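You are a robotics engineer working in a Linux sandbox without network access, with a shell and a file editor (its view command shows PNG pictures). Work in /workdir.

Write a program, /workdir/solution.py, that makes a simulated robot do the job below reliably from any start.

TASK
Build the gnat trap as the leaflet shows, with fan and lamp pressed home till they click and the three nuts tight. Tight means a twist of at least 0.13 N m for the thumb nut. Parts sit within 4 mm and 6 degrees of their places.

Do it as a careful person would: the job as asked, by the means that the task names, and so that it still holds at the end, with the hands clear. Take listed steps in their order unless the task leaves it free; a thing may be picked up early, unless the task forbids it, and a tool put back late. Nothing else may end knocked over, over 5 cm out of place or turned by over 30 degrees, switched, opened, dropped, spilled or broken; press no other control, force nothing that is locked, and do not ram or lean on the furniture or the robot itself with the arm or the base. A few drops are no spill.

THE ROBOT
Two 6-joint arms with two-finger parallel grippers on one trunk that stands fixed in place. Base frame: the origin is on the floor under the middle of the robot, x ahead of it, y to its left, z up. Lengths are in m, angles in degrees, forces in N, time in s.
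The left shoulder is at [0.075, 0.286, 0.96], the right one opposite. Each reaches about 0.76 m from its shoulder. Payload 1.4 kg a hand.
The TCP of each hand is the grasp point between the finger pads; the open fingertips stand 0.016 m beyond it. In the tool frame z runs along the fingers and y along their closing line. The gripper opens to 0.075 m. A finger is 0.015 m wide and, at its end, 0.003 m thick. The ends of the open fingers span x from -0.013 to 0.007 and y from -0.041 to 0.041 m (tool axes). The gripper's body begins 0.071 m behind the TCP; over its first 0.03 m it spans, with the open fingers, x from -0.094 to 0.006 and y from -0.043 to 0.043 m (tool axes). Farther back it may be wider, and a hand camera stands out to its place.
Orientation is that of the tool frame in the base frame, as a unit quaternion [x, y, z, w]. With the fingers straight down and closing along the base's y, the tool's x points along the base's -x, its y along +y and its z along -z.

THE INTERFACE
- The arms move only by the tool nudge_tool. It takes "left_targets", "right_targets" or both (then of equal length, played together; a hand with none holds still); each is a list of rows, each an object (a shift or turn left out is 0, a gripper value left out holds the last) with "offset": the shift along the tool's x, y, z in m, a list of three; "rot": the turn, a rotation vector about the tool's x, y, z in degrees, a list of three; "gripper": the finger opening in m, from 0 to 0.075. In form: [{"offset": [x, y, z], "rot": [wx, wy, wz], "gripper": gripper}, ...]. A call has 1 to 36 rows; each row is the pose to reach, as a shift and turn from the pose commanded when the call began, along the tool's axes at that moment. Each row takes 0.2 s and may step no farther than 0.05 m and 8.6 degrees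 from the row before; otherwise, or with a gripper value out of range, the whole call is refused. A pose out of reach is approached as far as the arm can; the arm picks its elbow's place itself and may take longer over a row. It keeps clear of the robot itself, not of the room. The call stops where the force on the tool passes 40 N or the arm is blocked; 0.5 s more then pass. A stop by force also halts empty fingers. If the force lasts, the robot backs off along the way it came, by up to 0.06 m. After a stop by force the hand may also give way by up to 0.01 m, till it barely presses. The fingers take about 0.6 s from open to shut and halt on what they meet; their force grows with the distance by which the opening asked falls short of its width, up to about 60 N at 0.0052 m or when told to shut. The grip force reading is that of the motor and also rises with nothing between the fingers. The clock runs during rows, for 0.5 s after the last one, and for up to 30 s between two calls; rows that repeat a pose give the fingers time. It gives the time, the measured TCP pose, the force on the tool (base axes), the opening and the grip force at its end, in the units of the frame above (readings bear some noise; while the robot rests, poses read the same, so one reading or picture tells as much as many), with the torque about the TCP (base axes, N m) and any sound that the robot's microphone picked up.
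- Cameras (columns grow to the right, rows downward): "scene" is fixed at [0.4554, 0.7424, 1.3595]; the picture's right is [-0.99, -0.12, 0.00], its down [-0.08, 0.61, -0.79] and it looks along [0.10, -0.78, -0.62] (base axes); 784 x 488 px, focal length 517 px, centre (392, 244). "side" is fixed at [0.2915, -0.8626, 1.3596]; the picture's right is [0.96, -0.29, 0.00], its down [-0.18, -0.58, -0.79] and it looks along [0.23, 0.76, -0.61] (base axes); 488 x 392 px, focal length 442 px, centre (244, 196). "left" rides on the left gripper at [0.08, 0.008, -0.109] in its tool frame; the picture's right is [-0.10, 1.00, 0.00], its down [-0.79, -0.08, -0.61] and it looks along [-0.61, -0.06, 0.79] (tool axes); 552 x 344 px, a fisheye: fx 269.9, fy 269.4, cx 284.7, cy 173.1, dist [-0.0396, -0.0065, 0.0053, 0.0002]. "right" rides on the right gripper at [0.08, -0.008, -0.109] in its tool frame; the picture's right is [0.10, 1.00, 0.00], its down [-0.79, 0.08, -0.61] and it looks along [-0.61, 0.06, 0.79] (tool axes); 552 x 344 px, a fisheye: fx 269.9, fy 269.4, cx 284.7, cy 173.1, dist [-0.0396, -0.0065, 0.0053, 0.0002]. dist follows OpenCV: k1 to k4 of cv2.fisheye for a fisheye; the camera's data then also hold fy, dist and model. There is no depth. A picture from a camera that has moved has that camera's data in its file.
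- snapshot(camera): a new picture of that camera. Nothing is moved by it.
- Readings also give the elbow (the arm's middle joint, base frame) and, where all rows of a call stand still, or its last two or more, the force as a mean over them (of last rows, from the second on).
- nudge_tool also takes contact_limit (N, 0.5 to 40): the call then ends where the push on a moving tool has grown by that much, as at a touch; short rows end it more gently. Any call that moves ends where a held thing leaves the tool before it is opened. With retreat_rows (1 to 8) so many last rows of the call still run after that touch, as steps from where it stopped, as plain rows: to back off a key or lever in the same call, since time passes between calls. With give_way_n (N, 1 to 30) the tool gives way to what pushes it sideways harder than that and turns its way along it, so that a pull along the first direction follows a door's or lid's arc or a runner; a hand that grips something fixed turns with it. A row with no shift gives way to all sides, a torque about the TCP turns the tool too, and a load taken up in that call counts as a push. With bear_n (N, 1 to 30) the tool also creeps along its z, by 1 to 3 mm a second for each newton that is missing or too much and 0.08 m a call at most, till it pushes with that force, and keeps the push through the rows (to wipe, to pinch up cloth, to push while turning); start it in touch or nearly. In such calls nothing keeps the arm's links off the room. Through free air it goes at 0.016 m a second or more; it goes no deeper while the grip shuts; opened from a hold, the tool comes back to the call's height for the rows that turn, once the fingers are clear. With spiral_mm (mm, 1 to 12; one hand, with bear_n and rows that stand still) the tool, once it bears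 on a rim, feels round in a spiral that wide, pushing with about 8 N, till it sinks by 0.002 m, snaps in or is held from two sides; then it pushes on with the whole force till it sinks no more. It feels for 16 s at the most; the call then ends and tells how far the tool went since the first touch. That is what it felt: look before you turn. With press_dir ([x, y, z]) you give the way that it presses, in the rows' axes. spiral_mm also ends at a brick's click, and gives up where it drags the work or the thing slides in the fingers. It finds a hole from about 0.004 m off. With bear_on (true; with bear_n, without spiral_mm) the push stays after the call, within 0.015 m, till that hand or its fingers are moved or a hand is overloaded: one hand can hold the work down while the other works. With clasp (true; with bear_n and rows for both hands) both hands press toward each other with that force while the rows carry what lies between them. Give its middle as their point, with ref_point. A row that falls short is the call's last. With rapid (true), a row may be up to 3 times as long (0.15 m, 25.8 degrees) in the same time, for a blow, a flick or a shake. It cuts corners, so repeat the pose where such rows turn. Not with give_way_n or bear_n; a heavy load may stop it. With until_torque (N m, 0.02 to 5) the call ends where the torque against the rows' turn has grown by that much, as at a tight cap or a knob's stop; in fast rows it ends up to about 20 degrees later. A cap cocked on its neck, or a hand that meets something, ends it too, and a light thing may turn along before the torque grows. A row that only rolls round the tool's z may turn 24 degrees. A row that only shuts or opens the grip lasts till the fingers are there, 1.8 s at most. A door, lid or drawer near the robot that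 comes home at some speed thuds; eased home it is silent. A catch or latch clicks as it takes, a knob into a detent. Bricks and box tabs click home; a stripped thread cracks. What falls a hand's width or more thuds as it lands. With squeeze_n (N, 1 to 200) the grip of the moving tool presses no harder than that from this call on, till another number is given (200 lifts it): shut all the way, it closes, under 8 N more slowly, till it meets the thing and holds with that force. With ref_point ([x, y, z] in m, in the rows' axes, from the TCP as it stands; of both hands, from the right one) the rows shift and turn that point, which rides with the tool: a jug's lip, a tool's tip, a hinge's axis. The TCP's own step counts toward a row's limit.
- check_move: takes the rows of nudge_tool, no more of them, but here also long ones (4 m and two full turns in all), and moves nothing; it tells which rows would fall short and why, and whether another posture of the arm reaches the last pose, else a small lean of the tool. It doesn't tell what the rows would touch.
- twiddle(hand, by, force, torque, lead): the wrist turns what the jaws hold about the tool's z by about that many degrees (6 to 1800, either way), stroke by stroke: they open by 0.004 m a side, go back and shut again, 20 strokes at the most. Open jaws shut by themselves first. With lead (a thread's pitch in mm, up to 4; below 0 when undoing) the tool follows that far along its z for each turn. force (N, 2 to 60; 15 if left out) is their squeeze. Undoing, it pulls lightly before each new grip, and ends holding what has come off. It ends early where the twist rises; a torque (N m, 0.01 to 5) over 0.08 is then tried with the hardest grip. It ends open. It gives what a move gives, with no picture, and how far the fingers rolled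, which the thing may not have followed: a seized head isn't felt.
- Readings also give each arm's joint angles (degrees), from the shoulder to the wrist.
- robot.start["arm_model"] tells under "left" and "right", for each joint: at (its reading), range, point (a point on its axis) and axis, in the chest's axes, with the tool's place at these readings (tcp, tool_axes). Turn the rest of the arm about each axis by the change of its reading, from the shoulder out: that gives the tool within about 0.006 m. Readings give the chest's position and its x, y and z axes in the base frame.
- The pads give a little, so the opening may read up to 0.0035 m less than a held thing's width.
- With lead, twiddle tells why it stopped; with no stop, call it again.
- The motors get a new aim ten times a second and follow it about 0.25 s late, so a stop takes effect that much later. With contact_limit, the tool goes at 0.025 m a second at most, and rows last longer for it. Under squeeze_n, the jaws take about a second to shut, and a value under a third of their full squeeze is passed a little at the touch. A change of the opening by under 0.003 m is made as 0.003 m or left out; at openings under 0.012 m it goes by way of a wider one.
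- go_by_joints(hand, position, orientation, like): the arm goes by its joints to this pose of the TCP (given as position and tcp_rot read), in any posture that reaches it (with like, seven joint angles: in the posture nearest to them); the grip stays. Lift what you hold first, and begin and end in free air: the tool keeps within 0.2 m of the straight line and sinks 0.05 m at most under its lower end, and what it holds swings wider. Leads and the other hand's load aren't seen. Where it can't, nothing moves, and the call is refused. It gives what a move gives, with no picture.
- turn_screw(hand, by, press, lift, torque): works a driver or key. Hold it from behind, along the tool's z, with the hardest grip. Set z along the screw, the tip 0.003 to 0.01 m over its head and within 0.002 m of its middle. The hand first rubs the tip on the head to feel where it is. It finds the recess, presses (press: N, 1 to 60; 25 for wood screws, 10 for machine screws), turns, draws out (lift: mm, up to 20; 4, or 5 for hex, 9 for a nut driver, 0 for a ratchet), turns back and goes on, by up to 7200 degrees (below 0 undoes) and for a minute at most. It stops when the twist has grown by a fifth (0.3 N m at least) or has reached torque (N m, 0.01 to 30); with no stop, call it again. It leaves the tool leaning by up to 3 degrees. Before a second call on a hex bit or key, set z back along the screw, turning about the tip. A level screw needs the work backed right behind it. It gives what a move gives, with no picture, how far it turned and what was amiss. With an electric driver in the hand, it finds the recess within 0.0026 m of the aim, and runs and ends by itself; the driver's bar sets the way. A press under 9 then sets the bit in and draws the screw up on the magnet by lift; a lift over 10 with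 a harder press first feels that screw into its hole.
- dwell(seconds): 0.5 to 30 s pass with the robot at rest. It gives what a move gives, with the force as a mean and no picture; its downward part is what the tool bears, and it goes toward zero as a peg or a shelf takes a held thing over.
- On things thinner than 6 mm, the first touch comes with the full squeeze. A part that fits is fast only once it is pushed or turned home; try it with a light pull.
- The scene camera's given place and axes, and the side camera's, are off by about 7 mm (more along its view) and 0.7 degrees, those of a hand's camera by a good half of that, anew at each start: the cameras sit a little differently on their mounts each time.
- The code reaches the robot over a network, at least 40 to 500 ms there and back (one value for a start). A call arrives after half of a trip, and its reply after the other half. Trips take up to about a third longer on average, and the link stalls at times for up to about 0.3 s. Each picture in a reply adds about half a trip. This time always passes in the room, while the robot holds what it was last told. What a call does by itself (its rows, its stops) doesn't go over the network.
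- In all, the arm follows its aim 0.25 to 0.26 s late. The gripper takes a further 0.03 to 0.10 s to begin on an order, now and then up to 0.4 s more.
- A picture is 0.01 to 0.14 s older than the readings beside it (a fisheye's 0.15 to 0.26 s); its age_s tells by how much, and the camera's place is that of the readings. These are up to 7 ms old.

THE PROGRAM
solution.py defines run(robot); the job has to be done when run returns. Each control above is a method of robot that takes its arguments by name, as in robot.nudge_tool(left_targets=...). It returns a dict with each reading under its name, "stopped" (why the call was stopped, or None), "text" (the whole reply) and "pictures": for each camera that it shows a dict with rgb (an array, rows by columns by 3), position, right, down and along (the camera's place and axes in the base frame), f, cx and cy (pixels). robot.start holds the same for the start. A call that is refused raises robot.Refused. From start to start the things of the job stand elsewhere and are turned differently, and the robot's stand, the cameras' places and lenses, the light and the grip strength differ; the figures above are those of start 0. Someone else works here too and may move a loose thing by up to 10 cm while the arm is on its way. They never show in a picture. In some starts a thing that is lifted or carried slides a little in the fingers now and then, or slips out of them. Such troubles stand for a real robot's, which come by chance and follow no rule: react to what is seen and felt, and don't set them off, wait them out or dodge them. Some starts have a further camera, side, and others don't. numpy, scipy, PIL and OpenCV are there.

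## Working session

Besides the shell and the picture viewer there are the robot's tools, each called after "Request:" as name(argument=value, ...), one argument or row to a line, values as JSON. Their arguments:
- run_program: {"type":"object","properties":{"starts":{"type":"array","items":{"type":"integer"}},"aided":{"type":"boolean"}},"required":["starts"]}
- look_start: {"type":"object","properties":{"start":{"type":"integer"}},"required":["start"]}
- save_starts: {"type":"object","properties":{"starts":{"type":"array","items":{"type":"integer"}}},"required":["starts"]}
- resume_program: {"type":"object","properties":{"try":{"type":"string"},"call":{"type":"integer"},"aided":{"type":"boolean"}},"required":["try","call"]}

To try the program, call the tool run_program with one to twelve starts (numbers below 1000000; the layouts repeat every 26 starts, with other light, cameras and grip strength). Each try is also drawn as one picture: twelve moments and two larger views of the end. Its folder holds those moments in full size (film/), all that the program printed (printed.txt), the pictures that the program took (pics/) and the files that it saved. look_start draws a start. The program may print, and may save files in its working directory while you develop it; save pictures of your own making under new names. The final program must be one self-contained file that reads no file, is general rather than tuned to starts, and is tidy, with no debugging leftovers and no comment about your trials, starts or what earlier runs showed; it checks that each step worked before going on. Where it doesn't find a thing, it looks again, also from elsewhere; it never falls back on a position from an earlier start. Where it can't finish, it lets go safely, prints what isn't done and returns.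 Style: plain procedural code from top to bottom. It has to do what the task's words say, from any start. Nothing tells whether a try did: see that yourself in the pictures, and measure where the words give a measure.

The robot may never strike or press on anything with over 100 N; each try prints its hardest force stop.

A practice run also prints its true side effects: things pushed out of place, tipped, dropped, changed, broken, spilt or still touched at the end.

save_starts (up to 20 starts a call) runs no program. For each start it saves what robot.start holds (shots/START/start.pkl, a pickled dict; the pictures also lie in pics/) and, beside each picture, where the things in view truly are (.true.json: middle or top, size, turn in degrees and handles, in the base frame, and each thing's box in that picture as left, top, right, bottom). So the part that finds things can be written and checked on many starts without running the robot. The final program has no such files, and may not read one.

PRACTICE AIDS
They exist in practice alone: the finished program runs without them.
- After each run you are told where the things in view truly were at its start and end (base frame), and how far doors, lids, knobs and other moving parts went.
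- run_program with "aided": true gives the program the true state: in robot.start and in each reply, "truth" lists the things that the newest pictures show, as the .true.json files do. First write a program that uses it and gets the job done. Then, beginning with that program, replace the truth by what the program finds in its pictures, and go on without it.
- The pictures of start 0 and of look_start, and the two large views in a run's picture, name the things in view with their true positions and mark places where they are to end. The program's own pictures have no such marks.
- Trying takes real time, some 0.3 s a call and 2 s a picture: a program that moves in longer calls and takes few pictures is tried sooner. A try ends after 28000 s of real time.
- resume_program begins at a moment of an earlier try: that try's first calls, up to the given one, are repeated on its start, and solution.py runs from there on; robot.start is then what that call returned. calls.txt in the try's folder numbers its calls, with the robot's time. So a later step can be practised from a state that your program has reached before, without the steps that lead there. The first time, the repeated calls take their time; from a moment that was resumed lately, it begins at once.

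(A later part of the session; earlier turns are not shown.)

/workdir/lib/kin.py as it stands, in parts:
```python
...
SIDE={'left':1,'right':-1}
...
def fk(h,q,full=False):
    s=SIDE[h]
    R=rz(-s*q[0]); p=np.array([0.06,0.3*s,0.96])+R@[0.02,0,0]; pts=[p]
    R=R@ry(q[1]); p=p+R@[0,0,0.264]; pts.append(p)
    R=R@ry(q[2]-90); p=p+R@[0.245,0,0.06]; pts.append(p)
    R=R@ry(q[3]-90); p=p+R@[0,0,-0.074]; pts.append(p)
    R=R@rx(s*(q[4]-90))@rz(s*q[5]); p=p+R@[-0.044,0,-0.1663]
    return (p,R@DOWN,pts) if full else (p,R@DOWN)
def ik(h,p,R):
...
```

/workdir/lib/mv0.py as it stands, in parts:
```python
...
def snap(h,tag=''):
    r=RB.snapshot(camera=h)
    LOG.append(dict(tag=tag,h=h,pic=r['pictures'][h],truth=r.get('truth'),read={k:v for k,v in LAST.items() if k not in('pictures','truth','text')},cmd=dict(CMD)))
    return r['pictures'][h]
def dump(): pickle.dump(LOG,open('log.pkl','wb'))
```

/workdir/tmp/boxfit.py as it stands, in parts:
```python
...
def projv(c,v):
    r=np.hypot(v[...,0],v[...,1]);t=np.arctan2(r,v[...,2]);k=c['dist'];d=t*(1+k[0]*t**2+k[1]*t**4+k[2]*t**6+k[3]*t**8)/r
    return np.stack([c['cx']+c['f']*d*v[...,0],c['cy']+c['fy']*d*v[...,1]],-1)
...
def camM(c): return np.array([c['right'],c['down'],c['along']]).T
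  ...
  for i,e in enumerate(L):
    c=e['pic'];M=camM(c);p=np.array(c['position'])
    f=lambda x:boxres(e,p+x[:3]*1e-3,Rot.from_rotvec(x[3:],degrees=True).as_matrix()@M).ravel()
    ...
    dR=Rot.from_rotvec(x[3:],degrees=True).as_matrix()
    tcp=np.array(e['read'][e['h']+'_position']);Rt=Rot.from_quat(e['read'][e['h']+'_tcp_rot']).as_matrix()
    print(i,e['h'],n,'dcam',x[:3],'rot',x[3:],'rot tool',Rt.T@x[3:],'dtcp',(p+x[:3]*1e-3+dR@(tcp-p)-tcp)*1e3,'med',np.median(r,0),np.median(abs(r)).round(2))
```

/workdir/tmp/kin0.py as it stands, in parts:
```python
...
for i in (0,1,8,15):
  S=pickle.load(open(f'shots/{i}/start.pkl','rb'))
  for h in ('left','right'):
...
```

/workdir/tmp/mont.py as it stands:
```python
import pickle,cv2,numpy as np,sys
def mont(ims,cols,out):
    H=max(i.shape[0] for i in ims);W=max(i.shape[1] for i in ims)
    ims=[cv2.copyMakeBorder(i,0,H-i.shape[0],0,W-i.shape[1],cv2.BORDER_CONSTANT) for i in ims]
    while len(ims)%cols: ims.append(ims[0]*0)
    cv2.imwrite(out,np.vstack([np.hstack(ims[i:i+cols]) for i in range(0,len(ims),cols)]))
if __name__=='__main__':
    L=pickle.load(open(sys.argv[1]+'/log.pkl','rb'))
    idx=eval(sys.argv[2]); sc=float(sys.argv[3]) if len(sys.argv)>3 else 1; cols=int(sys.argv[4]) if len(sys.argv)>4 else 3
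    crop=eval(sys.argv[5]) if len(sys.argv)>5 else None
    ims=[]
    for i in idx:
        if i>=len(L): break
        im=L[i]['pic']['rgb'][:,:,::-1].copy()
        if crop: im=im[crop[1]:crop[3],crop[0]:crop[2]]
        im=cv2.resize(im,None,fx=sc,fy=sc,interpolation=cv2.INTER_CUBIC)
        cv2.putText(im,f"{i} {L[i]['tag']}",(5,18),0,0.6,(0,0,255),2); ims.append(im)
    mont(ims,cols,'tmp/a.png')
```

View /workdir/tmp/a.png

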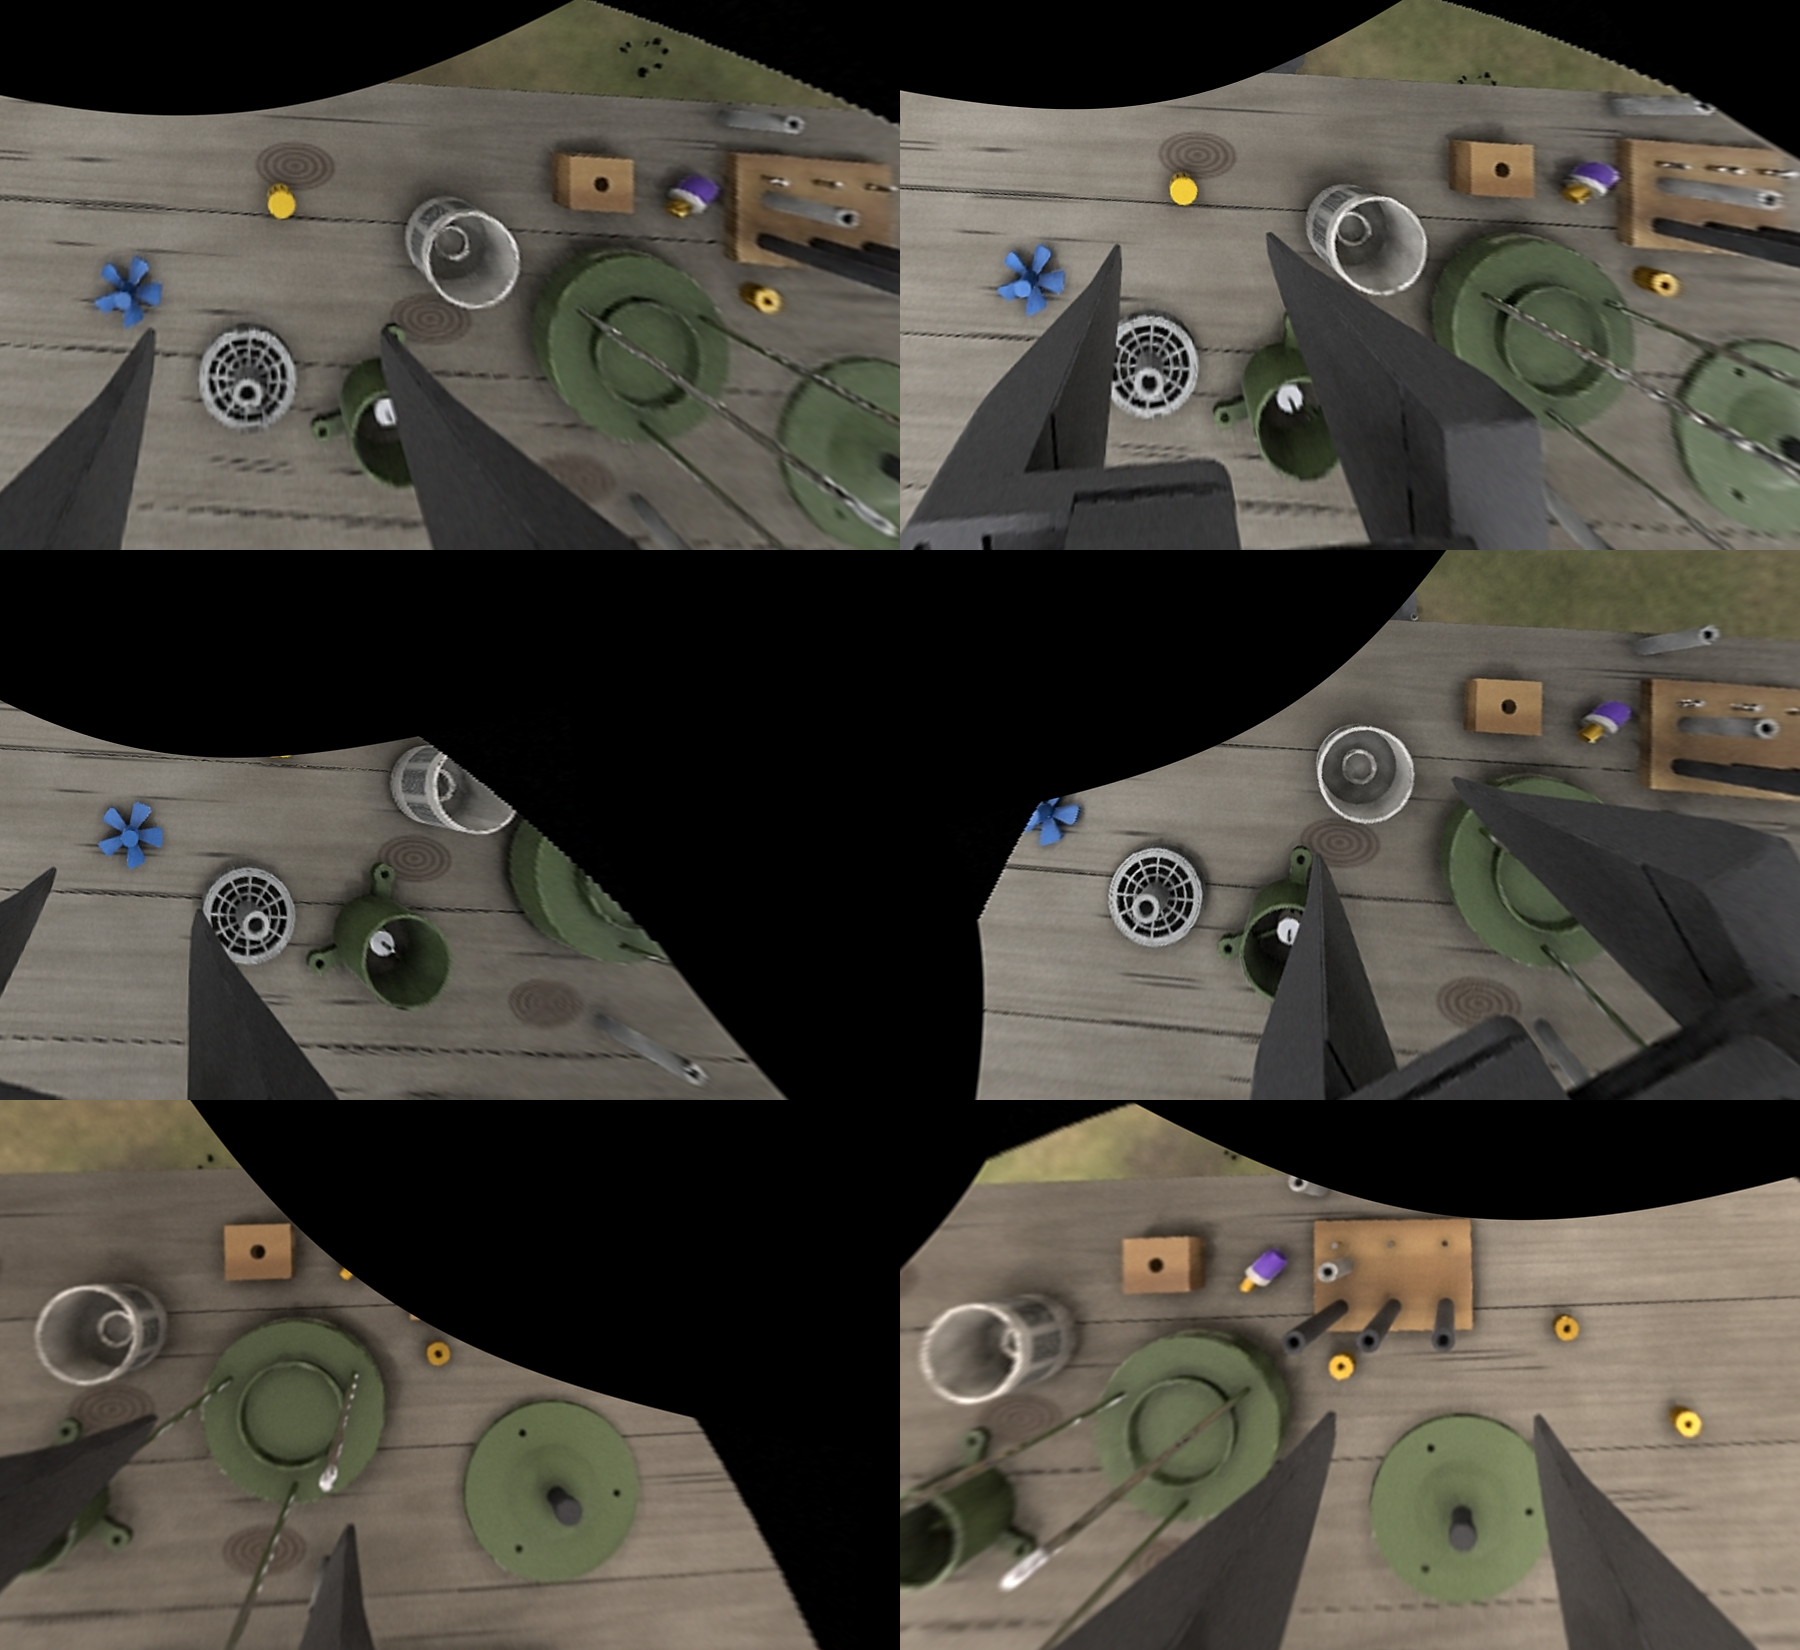

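```bash
cd /workdir; cat > tmp/ba.py <<'E'
import sys;sys.path.insert(0,'lib');sys.path.insert(0,'tmp')
from kin import *
from boxfit import projv,camM
import pickle,time
np.set_printoptions(precision=2,suppress=True,linewidth=170)
def rays(c,uv):
    x=(uv[:,0]-c['cx'])/c['f'];y=(uv[:,1]-c['cy'])/c['fy'];d=np.hypot(x,y);t=d.copy();k=c['dist']
    for _ in range(8): t=d/(1+k[0]*t**2+k[1]*t**4+k[2]*t**6+k[3]*t**8)
    s=np.sin(t)/np.maximum(d,1e-9)
    return np.stack([x*s,y*s,np.cos(t)],1)
def features(L):
    sift=cv2.SIFT_create(1500,contrastThreshold=0.02,enable_precise_upscale=True)
    for h in SIDE:
        st=np.array([cv2.cvtColor(e['pic']['rgb'],cv2.COLOR_RGB2GRAY) for e in L if e['h']==h])
        if not len(st): continue
        m=(np.percentile(st,80,axis=0)>95).astype(np.uint8); m=cv2.erode(m,np.ones((9,9),np.uint8))
        cv2.imwrite(f'tmp/mask_{h}.png',m*255)
        for e in L:
            if e['h']!=h: continue
            k,d=sift.detectAndCompute(cv2.cvtColor(e['pic']['rgb'],cv2.COLOR_RGB2GRAY),m)
            e['uv']=np.array([p.pt for p in k]);e['sz']=np.array([p.size for p in k]);e['d']=np.sqrt(d/d.sum(1,keepdims=True));e['ray']=rays(e['pic'],e['uv'])
def matches(L):
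    out=[]
    for i,a in enumerate(L):
        for j,b in enumerate(L[:i]):
            S=a['d']@b['d'].T
            n=S.argmax(1);best=S.max(1);mut=S.argmax(0)[n]==np.arange(len(n))
            S[np.arange(len(n)),n]=0
            ok=mut&((1-best)<0.6*(1-S.max(1)))&(a['sz']<12)
            ia=np.nonzero(ok)[0];ib=n[ia]
            if len(ia)<15: continue
            ra,rb=a['ray'][ia],b['ray'][ib]
            g=(ra[:,2]>0.3)&(rb[:,2]>0.3);ia,ib,ra,rb=ia[g],ib[g],ra[g],rb[g]
            if len(ia)<15: continue
            E,inl=cv2.findEssentialMat(ra[:,:2]/ra[:,2:],rb[:,:2]/rb[:,2:],np.eye(3),cv2.USAC_MAGSAC,0.999,0.004)
            if inl is None or inl.sum()<15: continue
            g=inl.ravel()>0
            out.append((i,j,ra[g],rb[g]))
    return out
if __name__=='__main__':
    L=pickle.load(open(sys.argv[1]+'/log.pkl','rb'))
    t=time.time();features(L);print(time.time()-t,[len(e['uv']) for e in L])
    M=matches(L);print(time.time()-t,len(M),sum(len(m[2]) for m in M))
    cnt=np.zeros(len(L),int)
    for i,j,a,b in M: cnt[i]+=len(a);cnt[j]+=len(a)
    print(cnt)
    pickle.dump((L,M),open('tmp/m.pkl','wb'))
E
python3 tmp/ba.py runs/007_start12
cat > tmp/ba2.py <<'E'
from ba import *
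from scipy.optimize import least_squares
L,M=pickle.load(open('tmp/m.pkl','rb'))
I=np.concatenate([[i]*len(a) for i,j,a,b in M]);J=np.concatenate([[j]*len(a) for i,j,a,b in M]);A=np.vstack([m[2] for m in M]);B=np.vstack([m[3] for m in M])
def tcp_of(e):
    h=e['h'];return np.array(e['read'][h+'_position']),Rot.from_quat(e['read'][h+'_tcp_rot']).as_matrix()
MOUNT={}
for h in SIDE:
    es=[e for e in L if e['h']==h]
    t=np.array([tcp_of(e)[1].T@(e['pic']['position']-tcp_of(e)[0]) for e in es]);R=Rot.from_matrix([tcp_of(e)[1].T@camM(e['pic']) for e in es]).mean().as_matrix()
    MOUNT[h]=(t.mean(0),R);print(h,t.mean(0)*1e3,t.std(0)*1e3,np.array2string(R.T,precision=5))
for e in L:
    t,R=MOUNT[e['h']];Rt=camM(e['pic'])@R.T;e['q']=ik(e['h'],e['pic']['position']-Rt@t,Rt)
    if e['q'] is None: e['q']=np.delete(e['read'][e['h']+'_joint angles'],2)
def grav(h,q):
    p,R,pts=fk(h,q,True);n=np.cross([0,0,1],pts[0]-[0.06,0.3*SIDE[h],0.96])/0.02
    ms=[(1.4,(pts[0]+pts[1])/2),(1.0,(pts[1]+pts[2])/2),(0.5,pts[2]),(0.4,pts[3]),(0.7,p+R@[-0.035,0,-0.11])]
    tq=lambda o,ax,k:sum(np.cross(c-o,[0,0,-9.81*m])@ax for m,c in ms[k:])
    a5=np.cross(n,pts[2]-pts[3])/0.074
    return np.array([0,tq(pts[0],n,0),tq(pts[1],n,1),tq(pts[2],n,3),tq(pts[3],a5,4)*SIDE[h],0])
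for e in L: e['g']=grav(e['h'],e['q'])
def cams(x,mode):
    P=[];Ms=[]
    for k,e in enumerate(L):
        h=e['h'];y=x[:18] if h=='left' else x[18:36]
        q=e['q']+y[:6]+(y[12:18]*e['g'] if mode>0 else 0)
        if mode>1: q=q+x[36+6*k:42+6*k]
        p,R=fk(h,q);t,Rm=MOUNT[h]
        P.append(p+R@(t+y[6:9]*1e-3));Ms.append(R@Rot.from_rotvec(y[9:12],degrees=True).as_matrix()@Rm)
    return np.array(P),np.array(Ms)
def epi(P,Ms):
    a=np.einsum('nij,nj->ni',Ms[I],A);b=np.einsum('nij,nj->ni',Ms[J],B);t=P[I]-P[J]
    ta,tb=np.cross(t,a),np.cross(t,b)
    return 270*(ta*b).sum(1)/np.sqrt((ta**2).sum(1)+(tb**2).sum(1)+1e-10)
def solve(x,mode,sig,scales):
    for sc in scales:
        P,Ms=cams(x,mode);r=epi(P,Ms)
        # jacobian via the camera poses
        Jc=np.zeros((len(r),12))
        for k in range(6):
            for side in (0,1):
                d=np.zeros(6);d[k]=1e-6
                dR=Rot.from_rotvec(d[3:]).as_matrix()
                Ma,Mb,pa,pb=Ms[I],Ms[J],P[I],P[J]
                a=np.einsum('nij,nj->ni',Ma,A);b=np.einsum('nij,nj->ni',Mb,B)
                if side==0: a=a@dR.T;pa=pa+d[:3]
                else: b=b@dR.T;pb=pb+d[:3]
                t=pa-pb;ta,tb=np.cross(t,a),np.cross(t,b)
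                Jc[:,side*6+k]=(270*(ta*b).sum(1)/np.sqrt((ta**2).sum(1)+(tb**2).sum(1)+1e-10)-r)/1e-6
        w=1/(1+(r/sc)**2)/0.4**2
        import scipy.sparse as sp
        cols=np.hstack([I[:,None]*6+np.arange(6),J[:,None]*6+np.arange(6)])
        Js=sp.csr_matrix((Jc.ravel(),(np.repeat(np.arange(len(r)),12),cols.ravel())),shape=(len(r),6*len(L)))
        D=np.zeros((6*len(L),len(x)))
        for k in list(range(36))+([36+j for j in range(6)] if mode>1 else []):
            y=x.copy()
            if k<36: y[k]+=1e-4
            else: y[k::6]+=1e-4
            P2,M2=cams(y,mode);d=np.hstack([P2-P,Rot.from_matrix(M2@Ms.transpose(0,2,1)).as_rotvec()])/1e-4
            if k<36: D[:,k]=d.ravel()
            else:
                for n in range(len(L)): D[6*n:6*n+6,k+6*n]=d[n]
        H=D.T@(Js.T@sp.diags(w)@Js).toarray()@D+np.diag(1/sig**2);g=D.T@(Js.T@(w*r))+x/sig**2
        x=x-np.linalg.solve(H,g)
    r=epi(*cams(x,mode));print('mode',mode,'med',np.median(abs(r)),'inl',(abs(r)<1).mean())
    sd=np.sqrt(np.diag(np.linalg.inv(H)))
    for o in (0,18): print(' off',x[o:o+6],'mount',x[o+6:o+12],'flex',x[o+12:o+18]);print('   sd',sd[o:o+18])
    return x
sig=np.tile(np.r_[[2]*6,[3]*3,[0.4]*3,[1]*6],2)
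x=solve(np.zeros(36),0,sig,[10,10,5,5,3,3,2,2,1,1,1,1])
x=solve(x,1,sig,[2,2,1,1,1,0.5,0.5,0.5])
x=solve(np.r_[x,np.zeros(6*len(L))],2,np.r_[sig,[0.2]*6*len(L)],[2,1,1,1,0.5,0.5,0.5,.5])
prev={}
for k,e in enumerate(L):
    print(k,e['h'],x[36+6*k:42+6*k],'q',e['q'].round(0),'dq',np.sign(e['q']-prev.get(e['h'],e['q'])));prev[e['h']]=e['q']
pickle.dump(cams(x,2),open('tmp/cams.pkl','wb'))
E
time python3 tmp/ba2.py
```

```text
2.133530855178833 [790, 809, 587, 670, 685, 894, 654, 681, 691, 690, 828, 852, 835, 922, 912, 961, 664, 550, 729, 773, 872, 1006, 991, 823, 1057, 957, 1229, 1276, 1274, 603, 768, 860, 517, 586, 916, 926, 838, 1068, 1140, 804, 773, 787, 837]
18.35361123085022 223 8575
[479 496 275 445 217 463 418 493 176 285 622 177 414 451 174 248 241 199 118 147 356 465 363 468 216 668 960 929 909  80 135 466   0  98 502 333 223 443 691 636 453 483
 735]
left [  79.8     7.16 -108.79] [0.31 0.28 0.16] [[-0.09961  0.99503 -0.00117]
 [-0.78695 -0.07951 -0.61187]
 [-0.60892 -0.06003  0.79095]]
right [  79.59   -8.33 -108.91] [0.29 0.48 0.32] [[ 0.09636  0.99535 -0.00145]
 [-0.78741  0.07534 -0.6118 ]
 [-0.60885  0.0601   0.79101]]
mode 0 med 0.4300444778206881 inl 0.8319533527696793
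 off [ 0.12  1.67 -0.69  3.41 -0.4  -3.39] mount [  0.4    3.09 -10.21   0.03   0.09   0.02] flex [0. 0. 0. 0. 0. 0.]
   sd [0.03 0.03 0.03 0.03 0.03 0.38 0.12 0.82 0.13 0.03 0.02 0.38 1.   1.   1.   1.   1.   1.  ]
 off [ 0.48  1.04  0.03  1.02  0.45 -1.45] mount [ 7.46  1.04  1.23 -0.14  0.67 -0.12] flex [0. 0. 0. 0. 0. 0.]
   sd [0.03 0.03 0.04 0.04 0.04 0.38 0.12 0.87 0.15 0.04 0.03 0.38 1.   1.   1.   1.   1.   1.  ]
mode 1 med 0.37075494557284 inl 0.8451311953352769
 off [-0.29  0.63 -0.36  3.26 -0.62 -3.46] mount [ 0.15  2.35 -4.01 -0.24  0.    0.05] flex [ 0.    0.03  0.05  0.75 -0.89  0.  ]
   sd [0.04 0.06 0.05 0.04 0.03 0.38 0.13 0.82 0.25 0.03 0.03 0.38 1.   0.   0.01 0.03 0.99 1.  ]
 off [ 0.73 -0.06  0.98  1.29  0.6  -1.42] mount [ 3.77  1.28  6.82 -0.22  0.42 -0.12] flex [ 0.    0.04 -0.07  0.71 -2.57  0.  ]
   sd [0.04 0.1  0.08 0.05 0.04 0.38 0.2  0.85 0.3  0.04 0.04 0.38 1.   0.   0.01 0.04 0.22 1.  ]
mode 2 med 0.1681080852541184 inl 0.917201166180758
 off [-0.32  1.12 -0.5   3.01 -0.42 -3.32] mount [-1.31  2.06 -5.14 -0.06  0.15  0.05] flex [0.   0.01 0.08 0.41 0.02 0.  ]
   sd [0.14 0.28 0.52 0.24 0.23 0.39 0.75 1.02 0.79 0.22 0.19 0.38 1.   0.02 0.11 0.23 1.   1.  ]
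 off [ 0.85  0.31  0.61  1.46  0.49 -1.39] mount [ 1.68  1.08  4.4  -0.01  0.28 -0.1 ] flex [ 0.    0.04 -0.03  0.48 -0.43  0.  ]
   sd [0.17 0.32 0.8  0.32 0.33 0.39 1.07 1.3  0.87 0.32 0.28 0.38 1.   0.02 0.16 0.24 0.93 1.  ]
0 left [-0.06 -0.   -0.09  0.06  0.05 -0.03] q [ -0.   4. 102.  64.  90.  -0.] dq [0. 0. 0. 0. 0. 0.]
1 left [-0.19  0.06 -0.06 -0.14 -0.04 -0.03] q [  5.  25. 101.  54.  90.   0.] dq [ 1.  1. -1. -1.  1.  1.]
2 left [-0.01 -0.01 -0.   -0.08 -0.07 -0.07] q [  5.  32. 108.  40.  90.   0.] dq [-1.  1.  1. -1. -1. -1.]
3 left [ 0.07  0.06 -0.06  0.03 -0.06 -0.15] q [  2.  28. 115.  29.  94.  27.] dq [-1. -1.  1. -1.  1.  1.]
4 left [-0.11  0.04  0.01 -0.05  0.09  0.01] q [  5.  17. 137.   1.  90.   0.] dq [ 1. -1.  1. -1. -1. -1.]
5 left [ 0.06  0.03  0.02 -0.06  0.05  0.01] q [  5.   8. 124.  28.  90.  -0.] dq [-1. -1. -1.  1. -1. -1.]
6 left [-0.01 -0.02  0.01 -0.08 -0.    0.01] q [-16.  51.  58.  71.  90.  -0.] dq [-1.  1. -1.  1. -1.  1.]
7 left [-0.11 -0.02 -0.15  0.18  0.03 -0.01] q [-16.  56.  66.  58.  90.   0.] dq [ 1.  1.  1. -1. -1.  1.]
8 left [ 0.17  0.05  0.05 -0.05 -0.04  0.02] q [-18.  49.  77.  44.  94.  27.] dq [-1. -1.  1. -1.  1.  1.]
9 left [-0.08 -0.13  0.07  0.1   0.17  0.03] q [-16.  36. 106.  13.  90.   0.] dq [ 1. -1.  1. -1. -1. -1.]
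10 left [ 0.14 -0.08  0.06  0.06  0.15  0.11] q [-16.  31.  93.  36.  90.   0.] dq [-1. -1. -1.  1. -1. -1.]
11 left [ 0.01 -0.08  0.1   0.12  0.05 -0.05] q [-1. 64. 49. 58. 94. 27.] dq [ 1.  1. -1.  1.  1.  1.]
12 left [-0.12  0.05 -0.01  0.04  0.09  0.01] q [ 0. 46. 88. 22. 90.  0.] dq [ 1. -1.  1. -1. -1. -1.]
13 left [-0.15  0.06  0.    0.06 -0.   -0.01] q [ 0. 43. 72. 45. 90.  0.] dq [-1. -1. -1.  1.  1. -1.]
14 left [ 0.06  0.05  0.02 -0.01 -0.03 -0.01] q [16. 50. 79. 26. 90.  0.] dq [ 1.  1.  1. -1. -1.  1.]
15 left [-0.   -0.06  0.07  0.   -0.04  0.03] q [16. 49. 60. 50. 90. -0.] dq [-1. -1. -1.  1. -1. -1.]
16 left [ 0.07  0.02 -0.09 -0.01 -0.19 -0.01] q [29. 42. 72. 66. 90. -0.] dq [ 1. -1.  1.  1.  1. -1.]
17 left [ 0.06 -0.01  0.01 -0.05 -0.18 -0.15] q [29. 47. 80. 53. 90. -0.] dq [ 1.  1.  1. -1. -1.  1.]
18 left [ 0.19 -0.    0.02  0.03 -0.08  0.  ] q [27. 42. 89. 41. 94. 27.] dq [-1. -1.  1. -1.  1.  1.]
19 left [-0.08  0.   -0.    0.05 -0.01  0.06] q [ 29.  29. 115.  11.  90.   0.] dq [ 1. -1.  1. -1. -1. -1.]
20 left [-0.09 -0.02  0.11 -0.08 -0.08 -0.02] q [ 29.  24. 101.  35.  90.  -0.] dq [-1. -1. -1.  1. -1. -1.]
21 left [-0.08  0.07 -0.   -0.    0.03  0.09] q [40. 53. 40. 57. 90.  0.] dq [ 1.  1. -1.  1.  1.  1.]
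22 left [ 0.17  0.01 -0.06 -0.09  0.07  0.08] q [ 40.  18. 103.  15.  90.   0.] dq [-1. -1.  1. -1. -1. -1.]
23 left [ 0.09 -0.04 -0.04 -0.01  0.02  0.04] q [-11.  -5. 111.  65.  88. -11.] dq [-1. -1.  1.  1. -1. -1.]
24 right [-0.01 -0.01 -0.05  0.05 -0.09 -0.01] q [-21.  -2. 101.  72.  87. -21.] dq [0. 0. 0. 0. 0. 0.]
25 right [-0.01 -0.01 -0.08  0.11 -0.05 -0.03] q [29. 44. 53. 78. 90. -0.] dq [ 1.  1. -1.  1.  1.  1.]
26 right [-0.08 -0.05  0.1  -0.02 -0.06 -0.06] q [29. 51. 40. 74. 90. -0.] dq [ 1.  1. -1. -1.  1. -1.]
27 right [ 0.02  0.09 -0.09  0.05  0.03 -0.01] q [29. 46. 52. 52. 90.  0.] dq [-1. -1.  1. -1. -1.  1.]
28 right [ 0.15  0.03  0.06 -0.08  0.02 -0.05] q [ 29.   4. 120.  12.  90.   0.] dq [ 1. -1.  1. -1.  1.  1.]
29 right [ 0.05 -0.11  0.06  0.12 -0.01 -0.05] q [-0. 65. 47. 54. 90.  0.] dq [-1.  1. -1.  1. -1. -1.]
30 right [ 0.07  0.06 -0.11  0.01 -0.02 -0.03] q [-0. 46. 89. 11. 90.  0.] dq [ 1. -1.  1. -1.  1.  1.]
31 right [-0.23  0.1  -0.06 -0.05 -0.08 -0.08] q [-26.  52.  51.  61.  90.   0.] dq [-1.  1. -1.  1.  1. -1.]
32 right [0. 0. 0. 0. 0. 0.] q [-26.  73.  36.  65.  90.   0.] dq [ 1.  1. -1.  1.  1.  1.]
33 right [-0.21 -0.02  0.01  0.04 -0.1   0.03] q [-26.  46.  99.   0.  90.   0.] dq [-1. -1.  1. -1.  1. -1.]
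34 right [ 0.1  -0.07  0.07  0.01  0.04  0.14] q [-26.  52.  52.  61.  90.   0.] dq [-1.  1. -1.  1. -1.  1.]
35 right [ 0.09  0.07  0.   -0.1  -0.07  0.01] q [ 1. 24. 88. 68. 90.  0.] dq [ 1. -1.  1.  1.  1. -1.]
36 right [ 0.09 -0.03 -0.06  0.03 -0.03  0.01] q [ 1. 29. 99. 53. 90.  0.] dq [ 1.  1.  1. -1. -1.  1.]
37 right [ 0.05 -0.04  0.1  -0.08 -0.06 -0.01] q [  1.   9. 128.  19.  90.   0.] dq [-1. -1.  1. -1. -1. -1.]
38 right [ 0.13 -0.05  0.02  0.06  0.01  0.04] q [  1.  11. 105.  49.  90.   0.] dq [ 1.  1. -1.  1.  1.  1.]
39 right [-0.19  0.    0.01 -0.06 -0.05 -0.06] q [31. 28. 92. 60. 90.  0.] dq [ 1.  1. -1.  1. -1. -1.]
40 right [ 0.12 -0.01 -0.06  0.03  0.33  0.07] q [31. 31. 98. 51. 93.  2.] dq [ 1.  1.  1. -1.  1.  1.]
41 right [-0.23 -0.02  0.07 -0.01  0.14  0.15] q [ 33.  32. 102.  50. 101. -13.] dq [ 1.  1.  1. -1.  1. -1.]
42 right [ 0.09  0.08  0.   -0.09  0.05 -0.07] q [31. 28. 92. 59. 88. -1.] dq [-1. -1. -1.  1. -1.  1.]
real	0m4.088s
user	0m6.957s
sys	0m0.118s
```

```bash
cd /workdir; cat > tmp/t.py <<'E'
import json,glob,numpy as np
for i in range(26):
    seen={}
    for f in glob.glob(f'shots/{i}/pics/*.true.json'):
        for t in json.load(open(f))['things']: seen[(t['name'],tuple(t['centre']))]=t
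    o=[]
    for n in ['gnat trap base','catch cup','scent lure','short spacer','fan duct','fan rotor','lamp grid','violet lamp','rain roof','thumb nut']:
        s=n.split()[-1][:4]+' '
        for t in seen.values():
            if t['name']==n:
                c=t['centre'];l=np.hypot(c[0]-.06,c[1]-.3);r=np.hypot(c[0]-.06,c[1]+.3)
                s+=f'L{l*100:.0f}R{r*100:.0f}' if 'base' in n else (f'L{l*100:.0f}' if l<r else f'R{r*100:.0f}')
                if n=='short spacer' and t['tilt']>10: s+='~'
                if n=='short spacer' and t['centre'][2]>0.75: s+='^'
        o.append(s)
    print(i,' '.join(o))
E
python3 tmp/t.py
python3 - <<'E'
import sys;sys.path.insert(0,'/workdir/tmp')
from mont import *
import os;os.chdir('/workdir')
ims=[]
for i in (13,14,15,18,20,25):
    S=pickle.load(open(f'shots/{i}/start.pkl','rb'));im=S['pictures']['scene']['rgb'][:,:,::-1].copy();cv2.putText(im,str(i),(5,25),0,1,(0,0,255),2);ims.append(im)
mont(ims,2,'tmp/a.png')
E
```

```text
0 base L64R58 cup L45 lure L34 spac R45R57R46 duct L67 roto L50 grid L49 lamp R43 roof R59 nut R41R62
1 base L57R59 cup L35 lure L45 spac R40L51R57 duct L56 roto L37 grid L70 lamp L44 roof R64 nut R52R37
2 base L66R54 cup L38 lure L36 spac R26R29R31 duct L53 roto L45 grid L61 lamp R28 roof R53 nut R42R36
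3 base L73R53 cup L38 lure R47 spac R51R52R35 duct L57 roto L30 grid L62 lamp L35 roof R58 nut R34R27
4 base L57R56 cup L33 lure R42 spac R53R34R41 duct L62 roto L33 grid L51 lamp L39 roof R59 nut R54R42
5 base L57R62 cup L44 lure L51 spac R54R39R37 duct L59 roto L39 grid L53 lamp L32 roof R57 nut R46R30
6 base L66R48 cup L41 lure R37 spac R42R27R29 duct L52 roto L34 grid L57 lamp L26 roof R50 nut R55R54
7 base L56R49 cup L37 lure R34 spac R45R36R48 duct L50 roto L30 grid L41 lamp R35 roof R59 nut R41R61
8 base L63R46 cup L48 lure L44 spac R27R31R43 duct L65 roto L34 grid L47 lamp L33 roof R49 nut R57R47
9 base L61R52 cup L35 lure L34 spac R31^R35R32^ duct L51 roto L39 grid L51 lamp R36 roof R53 nut R30R28
10 base L60R61 cup L40 lure L52 spac R45R50R44 duct L44 roto L40 grid L28 lamp R31 roof R47 nut R59R52
11 base L63R57 cup L44 lure L37 spac R37R48R47 duct L61 roto L41 grid L73 lamp L46 roof R64 nut R41R71
12 base L56R49 cup L40 lure L32 spac R63R25R31^ duct L51 roto L43 grid L49 lamp R34 roof R53 nut R50R40
13 base L60R48 cup L33 lure L43 spac R58R32R29 duct L51 roto L31 grid L53 lamp R46 roof R59 nut R26R36
14 base L67R63 cup L44 lure L31 spac L51R68R32 duct L56 roto L36 grid L68 lamp R46 roof R56 nut R34R43
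15 base L59R46 cup L37 lure L42 spac R42R40R61 duct L57 roto L32 grid L48 lamp L39 roof R55 nut R32R32
16 base L62R56 cup L41 lure L55 spac R51R57R39 duct L63 roto L44 grid L70 lamp L43 roof R57 nut R39R54
17 base L57R56 cup L41 lure L35 spac R38~R48R31 duct L57 roto L37 grid L52 lamp R36 roof R60 nut R37R41
18 base L56R65 cup L47 lure L41 spac L35R67R52 duct L62 roto L46 grid L59 lamp L73 roof R65 nut R45R37
19 base L56R49 cup L35 lure L36 spac R24~R36R39 duct L55 roto L39 grid L51 lamp R32 roof R49 nut R53R44
20 base L67R50 cup R48 lure L44 spac R27R43R26 duct L66 roto L39 grid L54 lamp R36 roof R59 nut R48R38
21 base L56R50 cup L35 lure L34 spac R49R28R37 duct L53 roto L25 grid L54 lamp R34 roof R51 nut R33R50
22 base L60R48 cup L37 lure L40 spac R64R28R40 duct L53 roto L40 grid L56 lamp R38 roof R57 nut R23R46
23 base L62R56 cup L39 lure L52 spac R41R64R37 duct L62 roto L48 grid L54 lamp R39 roof R58 nut R58R36
24 base L60R48 cup L44 lure L35 spac R27R35R46 duct L56 roto L32 grid L45 lamp L40 roof R47 nut R35R31
25 base L59R57 cup L47 lure L34 spac R32L40R63 duct L47 roto L39 grid L71 lamp L34 roof R52 nut R36R41
```

View /workdir/tmp/a.png

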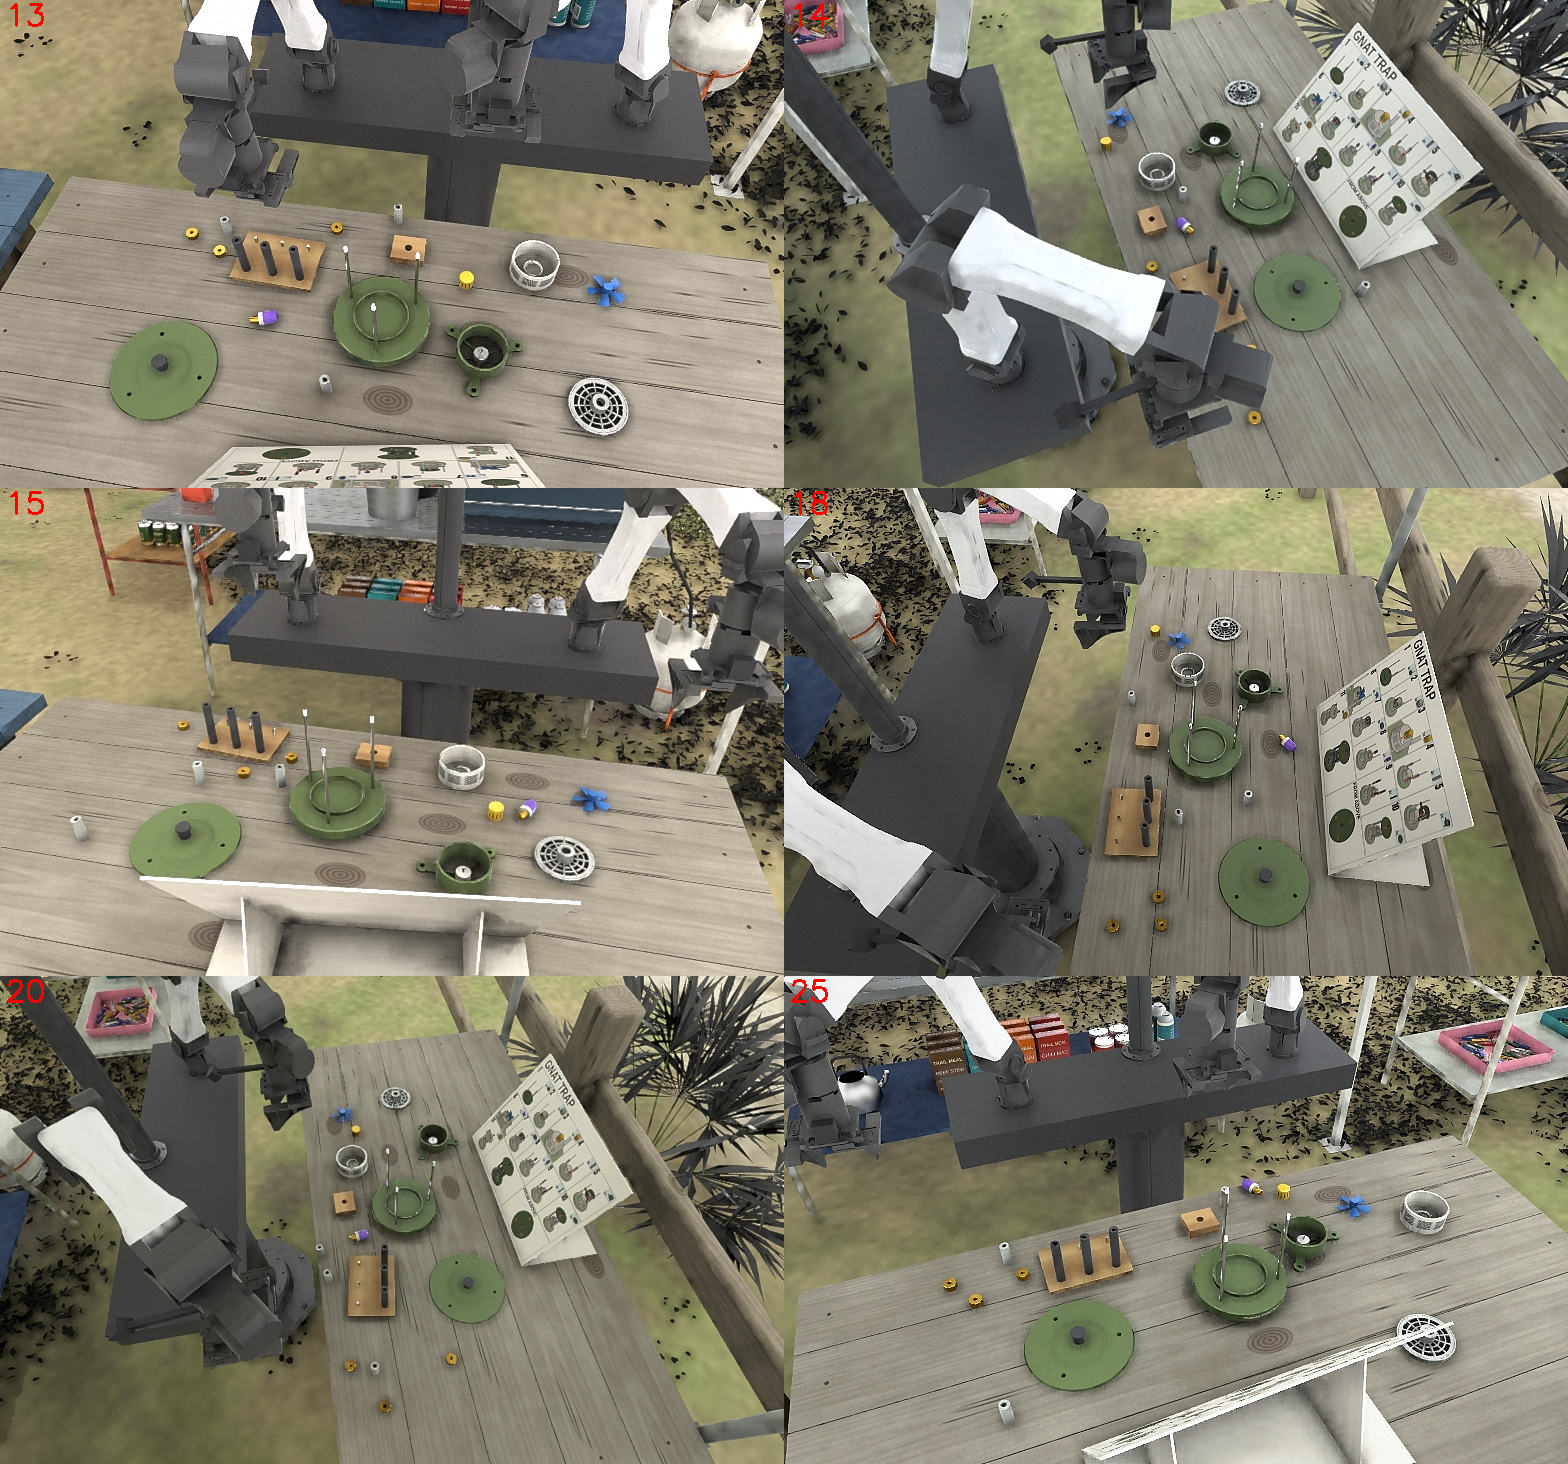

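```bash
cd /workdir; cat > tmp/geo.py <<'E'
import sys;sys.path.insert(0,'lib');sys.path.insert(0,'tmp')
from kin import *
from boxfit import projv,camM
from mont import mont
import pickle,copy
np.set_printoptions(precision=2,suppress=True,linewidth=170)
# kind: list of bodies (ring radius, count, phase, profile[(r,z,edge)])
G={
'lure':[(0,1,0,[(0,0,0),(12.5,0,1),(12.5,23,0),(11.5,24,1),(0,24,0)])],
'nut':[(0,1,0,[(3,0,0),(11,0,1),(11,12,1),(3,12,1),(3,0,0)])],
'short':[(0,1,0,[(4,0,0),(8,0,1),(8,44,1),(4,44,1),(4,0,0)])],
'long':[(0,1,0,[(4,0,0),(8,0,1),(8,88,1),(4,88,1),(4,0,0)])],
'cup':[(0,1,0,[(0,0,0),(40,0,1),(41,40,1),(38.5,40,1),(38,3,1),(16,3,0),(16,10,1),(13.5,10,1),(13.5,3,0),(0,3,0)])],
'grid':[(0,1,0,[(0,0,0),(45,0,1),(45,9,1),(37,9,0),(11.5,9,0),(11.5,24,1),(6,24,1),(6,9,0),(0,9,0)])],
'roof':[(0,1,0,[(0,0,0),(88,0,0),(88,3,1),(45,3,0),(10,13,0),(10,33,1),(0,33,0)]),(63,3,90,[(4.5,3,1),(4.5,0,0)])],
'base':[(0,1,0,[(0,0,0),(82,0,1),(82,20,1),(46,20,0),(46,28,1),(42.5,28,1),(42.5,20,0),(0,20,0)]),(63,3,90,[(3,20,0),(3,175,0),(0,175,0)])],
'duct':[(0,1,0,[(37,0,0),(40,0,1),(40,34,1),(37,34,1),(37,0,0)]),(0,1,0,[(0,0,0),(11,0,0),(11,12,1),(0,12,0)]),(63,3,90,[(4.5,0,0),(11,0,0),(11,6,1),(4.5,6,1),(4.5,0,0)])],
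'rotor':[(0,1,0,[(0,0,0),(7,0,0),(7,20,1),(0,20,0)])],
}
KIND={'gnat trap base':'base','catch cup':'cup','scent lure':'lure','fan duct':'duct','lamp grid':'grid','rain roof':'roof','short spacer':'short','long spacer':'long','fan rotor':'rotor','thumb nut':'nut','violet lamp':'lamp'}
def objects(truth):
    return [dict(kind=KIND[t['name']],p=np.array(t['centre'][:2]+[t['foot_top_z'][0]]),p0=np.array(t['centre'][:2]+[t['foot_top_z'][0]]),yaw=t['yaw']) for t in truth if KIND[t['name']] in G and t['tilt']<3]
def centres(o,b):
    a=np.radians(o['yaw']+b[2]+np.arange(b[1])*360/b[1]);return o['p']+1e-3*b[0]*np.stack([np.cos(a),np.sin(a),0*a],1),a
def hidden(O,P,eye):
    hid=np.zeros(len(P),bool);D=eye-P;D/=np.linalg.norm(D,axis=1,keepdims=True)
    for o in O:
        for b in G[o['kind']]:
            pr=np.array(b[3])*1e-3
            for c in centres(o,b)[0]:
                X=P-c
                for (r0,z0,_),(r1,z1,_) in zip(pr[:-1],pr[1:]):
                    if abs(z1-z0)<1e-3:
                        t=((z0+z1)/2-X[:,2])/D[:,2];r=np.hypot(*(X[:,:2]+t[:,None]*D[:,:2]).T);hid|=(t>0.003)&(r>min(r0,r1))&(r<max(r0,r1))
                    else:
                        k=(r1-r0)/(z1-z0);u=r0+k*(X[:,2]-z0);v=k*D[:,2]
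                        A=(D[:,:2]**2).sum(1)-v*v;B=(X[:,:2]*D[:,:2]).sum(1)-u*v;C=(X[:,:2]**2).sum(1)-u*u;dd=B*B-A*C
                        for s in (-1,1):
                            t=(-B+s*np.sqrt(np.maximum(dd,0)))/A;z=X[:,2]+t*D[:,2];hid|=(dd>0)&(t>0.003)&(z>min(z0,z1))&(z<max(z0,z1))
    return hid
def samples(O,eye):
    S=[]
    for oi,o in enumerate(O):
        for bi,b in enumerate(G[o['kind']]):
            for c,ang in zip(*centres(o,b)):
                d=np.linalg.norm(eye-c)
                if d>0.42: continue
                pr=b[3]
                for vi,(r,z,f) in enumerate(pr):
                    if f:
                        n=int(max(10,2*np.pi*r*1e-3/d*270/3))
                        for a in np.arange(n)*2*np.pi/n: S.append((oi,bi,vi,0,ang,*c,r,z,a,0))
                    if vi+1<len(pr) and pr[vi+1][1]-z>9 and abs(pr[vi+1][0]-r)<3:
                        e=eye-c;dh=np.hypot(*e[:2])
                        if dh<r*1.2e-3: continue
                        n=int(max(2,(pr[vi+1][1]-z)*1e-3*dh/d/d*270/3))
                        for fr in (np.arange(n)+.5)/n:
                            for s in (-1,1): S.append((oi,bi,vi,fr,ang,*c,r+fr*(pr[vi+1][0]-r),z+fr*(pr[vi+1][1]-z),np.arctan2(e[1],e[0])+s*np.arccos(r*1e-3/dh),1))
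    S=np.array(S);a=S[:,10];rad=np.stack([np.cos(a),np.sin(a),0*a],1)
    P=S[:,5:8]+rad*S[:,8:9]*1e-3+S[:,9:10]*[0,0,1e-3]
    T=np.where(S[:,11:12]>0,[0,0,1.],np.stack([-np.sin(a),np.cos(a),0*a],1))
    k=~hidden(O,P,eye)
    return S[k],P[k],T[k],rad[k]
def measure(e,p,M,O,rng):
    c=e['pic'];S,P,T,rad=samples(O,p)
    uv=projv(c,(P-p)@M);t=projv(c,(P+1e-4*T-p)@M)-uv;t/=np.linalg.norm(t,axis=1,keepdims=True)+1e-12;n=np.stack([-t[:,1],t[:,0]],1)
    ui=np.clip(uv.round().astype(int),0,[551,343]);k=(e['mask'][ui[:,1],ui[:,0]]>0)&(uv>4).all(1)&(uv<[547,339]).all(1)
    S,P,rad,uv,t,n=S[k],P[k],rad[k],uv[k],t[k],n[k]
    s=np.arange(-rng-1,rng+1.01,0.5);im=e['f'];pr=0
    if not len(S): return None
    for w in (-1,0,1):
        m=(uv[:,None]+s[None,:,None]*n[:,None]+w*t[:,None]).astype(np.float32);pr=pr+cv2.remap(im,m[...,0],m[...,1],cv2.INTER_CUBIC)/3
    g=np.linalg.norm(pr[:,2:]-pr[:,:-2],axis=2);s=s[1:-1]
    pk=(g[:,1:-1]>=g[:,:-2])&(g[:,1:-1]>g[:,2:]);sc=np.where(pk,np.sqrt(g[:,1:-1])*np.exp(-(s[1:-1]/rng)**2),0);j=sc.argmax(1)+1;i=np.arange(len(j))
    a,b,cc=g[i,j-1],g[i,j],g[i,j+1];off=s[j]+0.25*(a-cc)/(a-2*b+cc-1e-9)
    ok=(sc.max(1)>0)&(b>8)
    Jp=np.stack([((projv(c,(P+d*1e-5-p)@M)-uv)*n).sum(1)/1e-5 for d in np.eye(3)],1)
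    return dict(S=S[ok],P=P[ok],rad=rad[ok],off=off[ok],Jp=Jp[ok],g=b[ok],uv=uv,hit=(uv+off[:,None]*n)[ok])
def overlay(e,p,M,O,box=None,sc=3):
    S,P,T,rad=samples(O,p);uv=projv(e['pic'],(P-p)@M);im=e['pic']['rgb'][:,:,::-1]
    x0,y0,x1,y1=box or (0,0,552,344)
    im=cv2.resize(cv2.copyMakeBorder(im,200,200,200,200,cv2.BORDER_CONSTANT)[y0+200:y1+200,x0+200:x1+200],None,fx=sc,fy=sc,interpolation=cv2.INTER_CUBIC)
    im=(255*(im/255.)**0.75).astype(np.uint8)
    for u in uv: cv2.circle(im,tuple((((u-[x0,y0]+.5)*sc-.5)*16).astype(int).tolist()),16,(0,0,255),-1,cv2.LINE_AA,4)
    return im
def prep(L):
    for e in L: e['f']=e['pic']['rgb'].astype(np.float32);e['mask']=cv2.imread(f"tmp/mask_{e['h']}.png",0)
E
cat > tmp/geo1.py <<'E'
from geo import *
from scipy.optimize import least_squares
L,_=pickle.load(open('tmp/m.pkl','rb'));prep(L);P,Ms=pickle.load(open('tmp/cams.pkl','rb'))
O=objects(L[0]['truth']+[t for e in L for t in e['truth']]);O=list({tuple(o['p'].round(2)):o for o in O}.values());print(len(O))
ims=[overlay(L[i],P[i],Ms[i],O,sc=1.6) for i in (1,14,18,25,35,39)]
mont(ims,2,'tmp/a.png')
E
python3 tmp/geo1.py
```

```text
16
```

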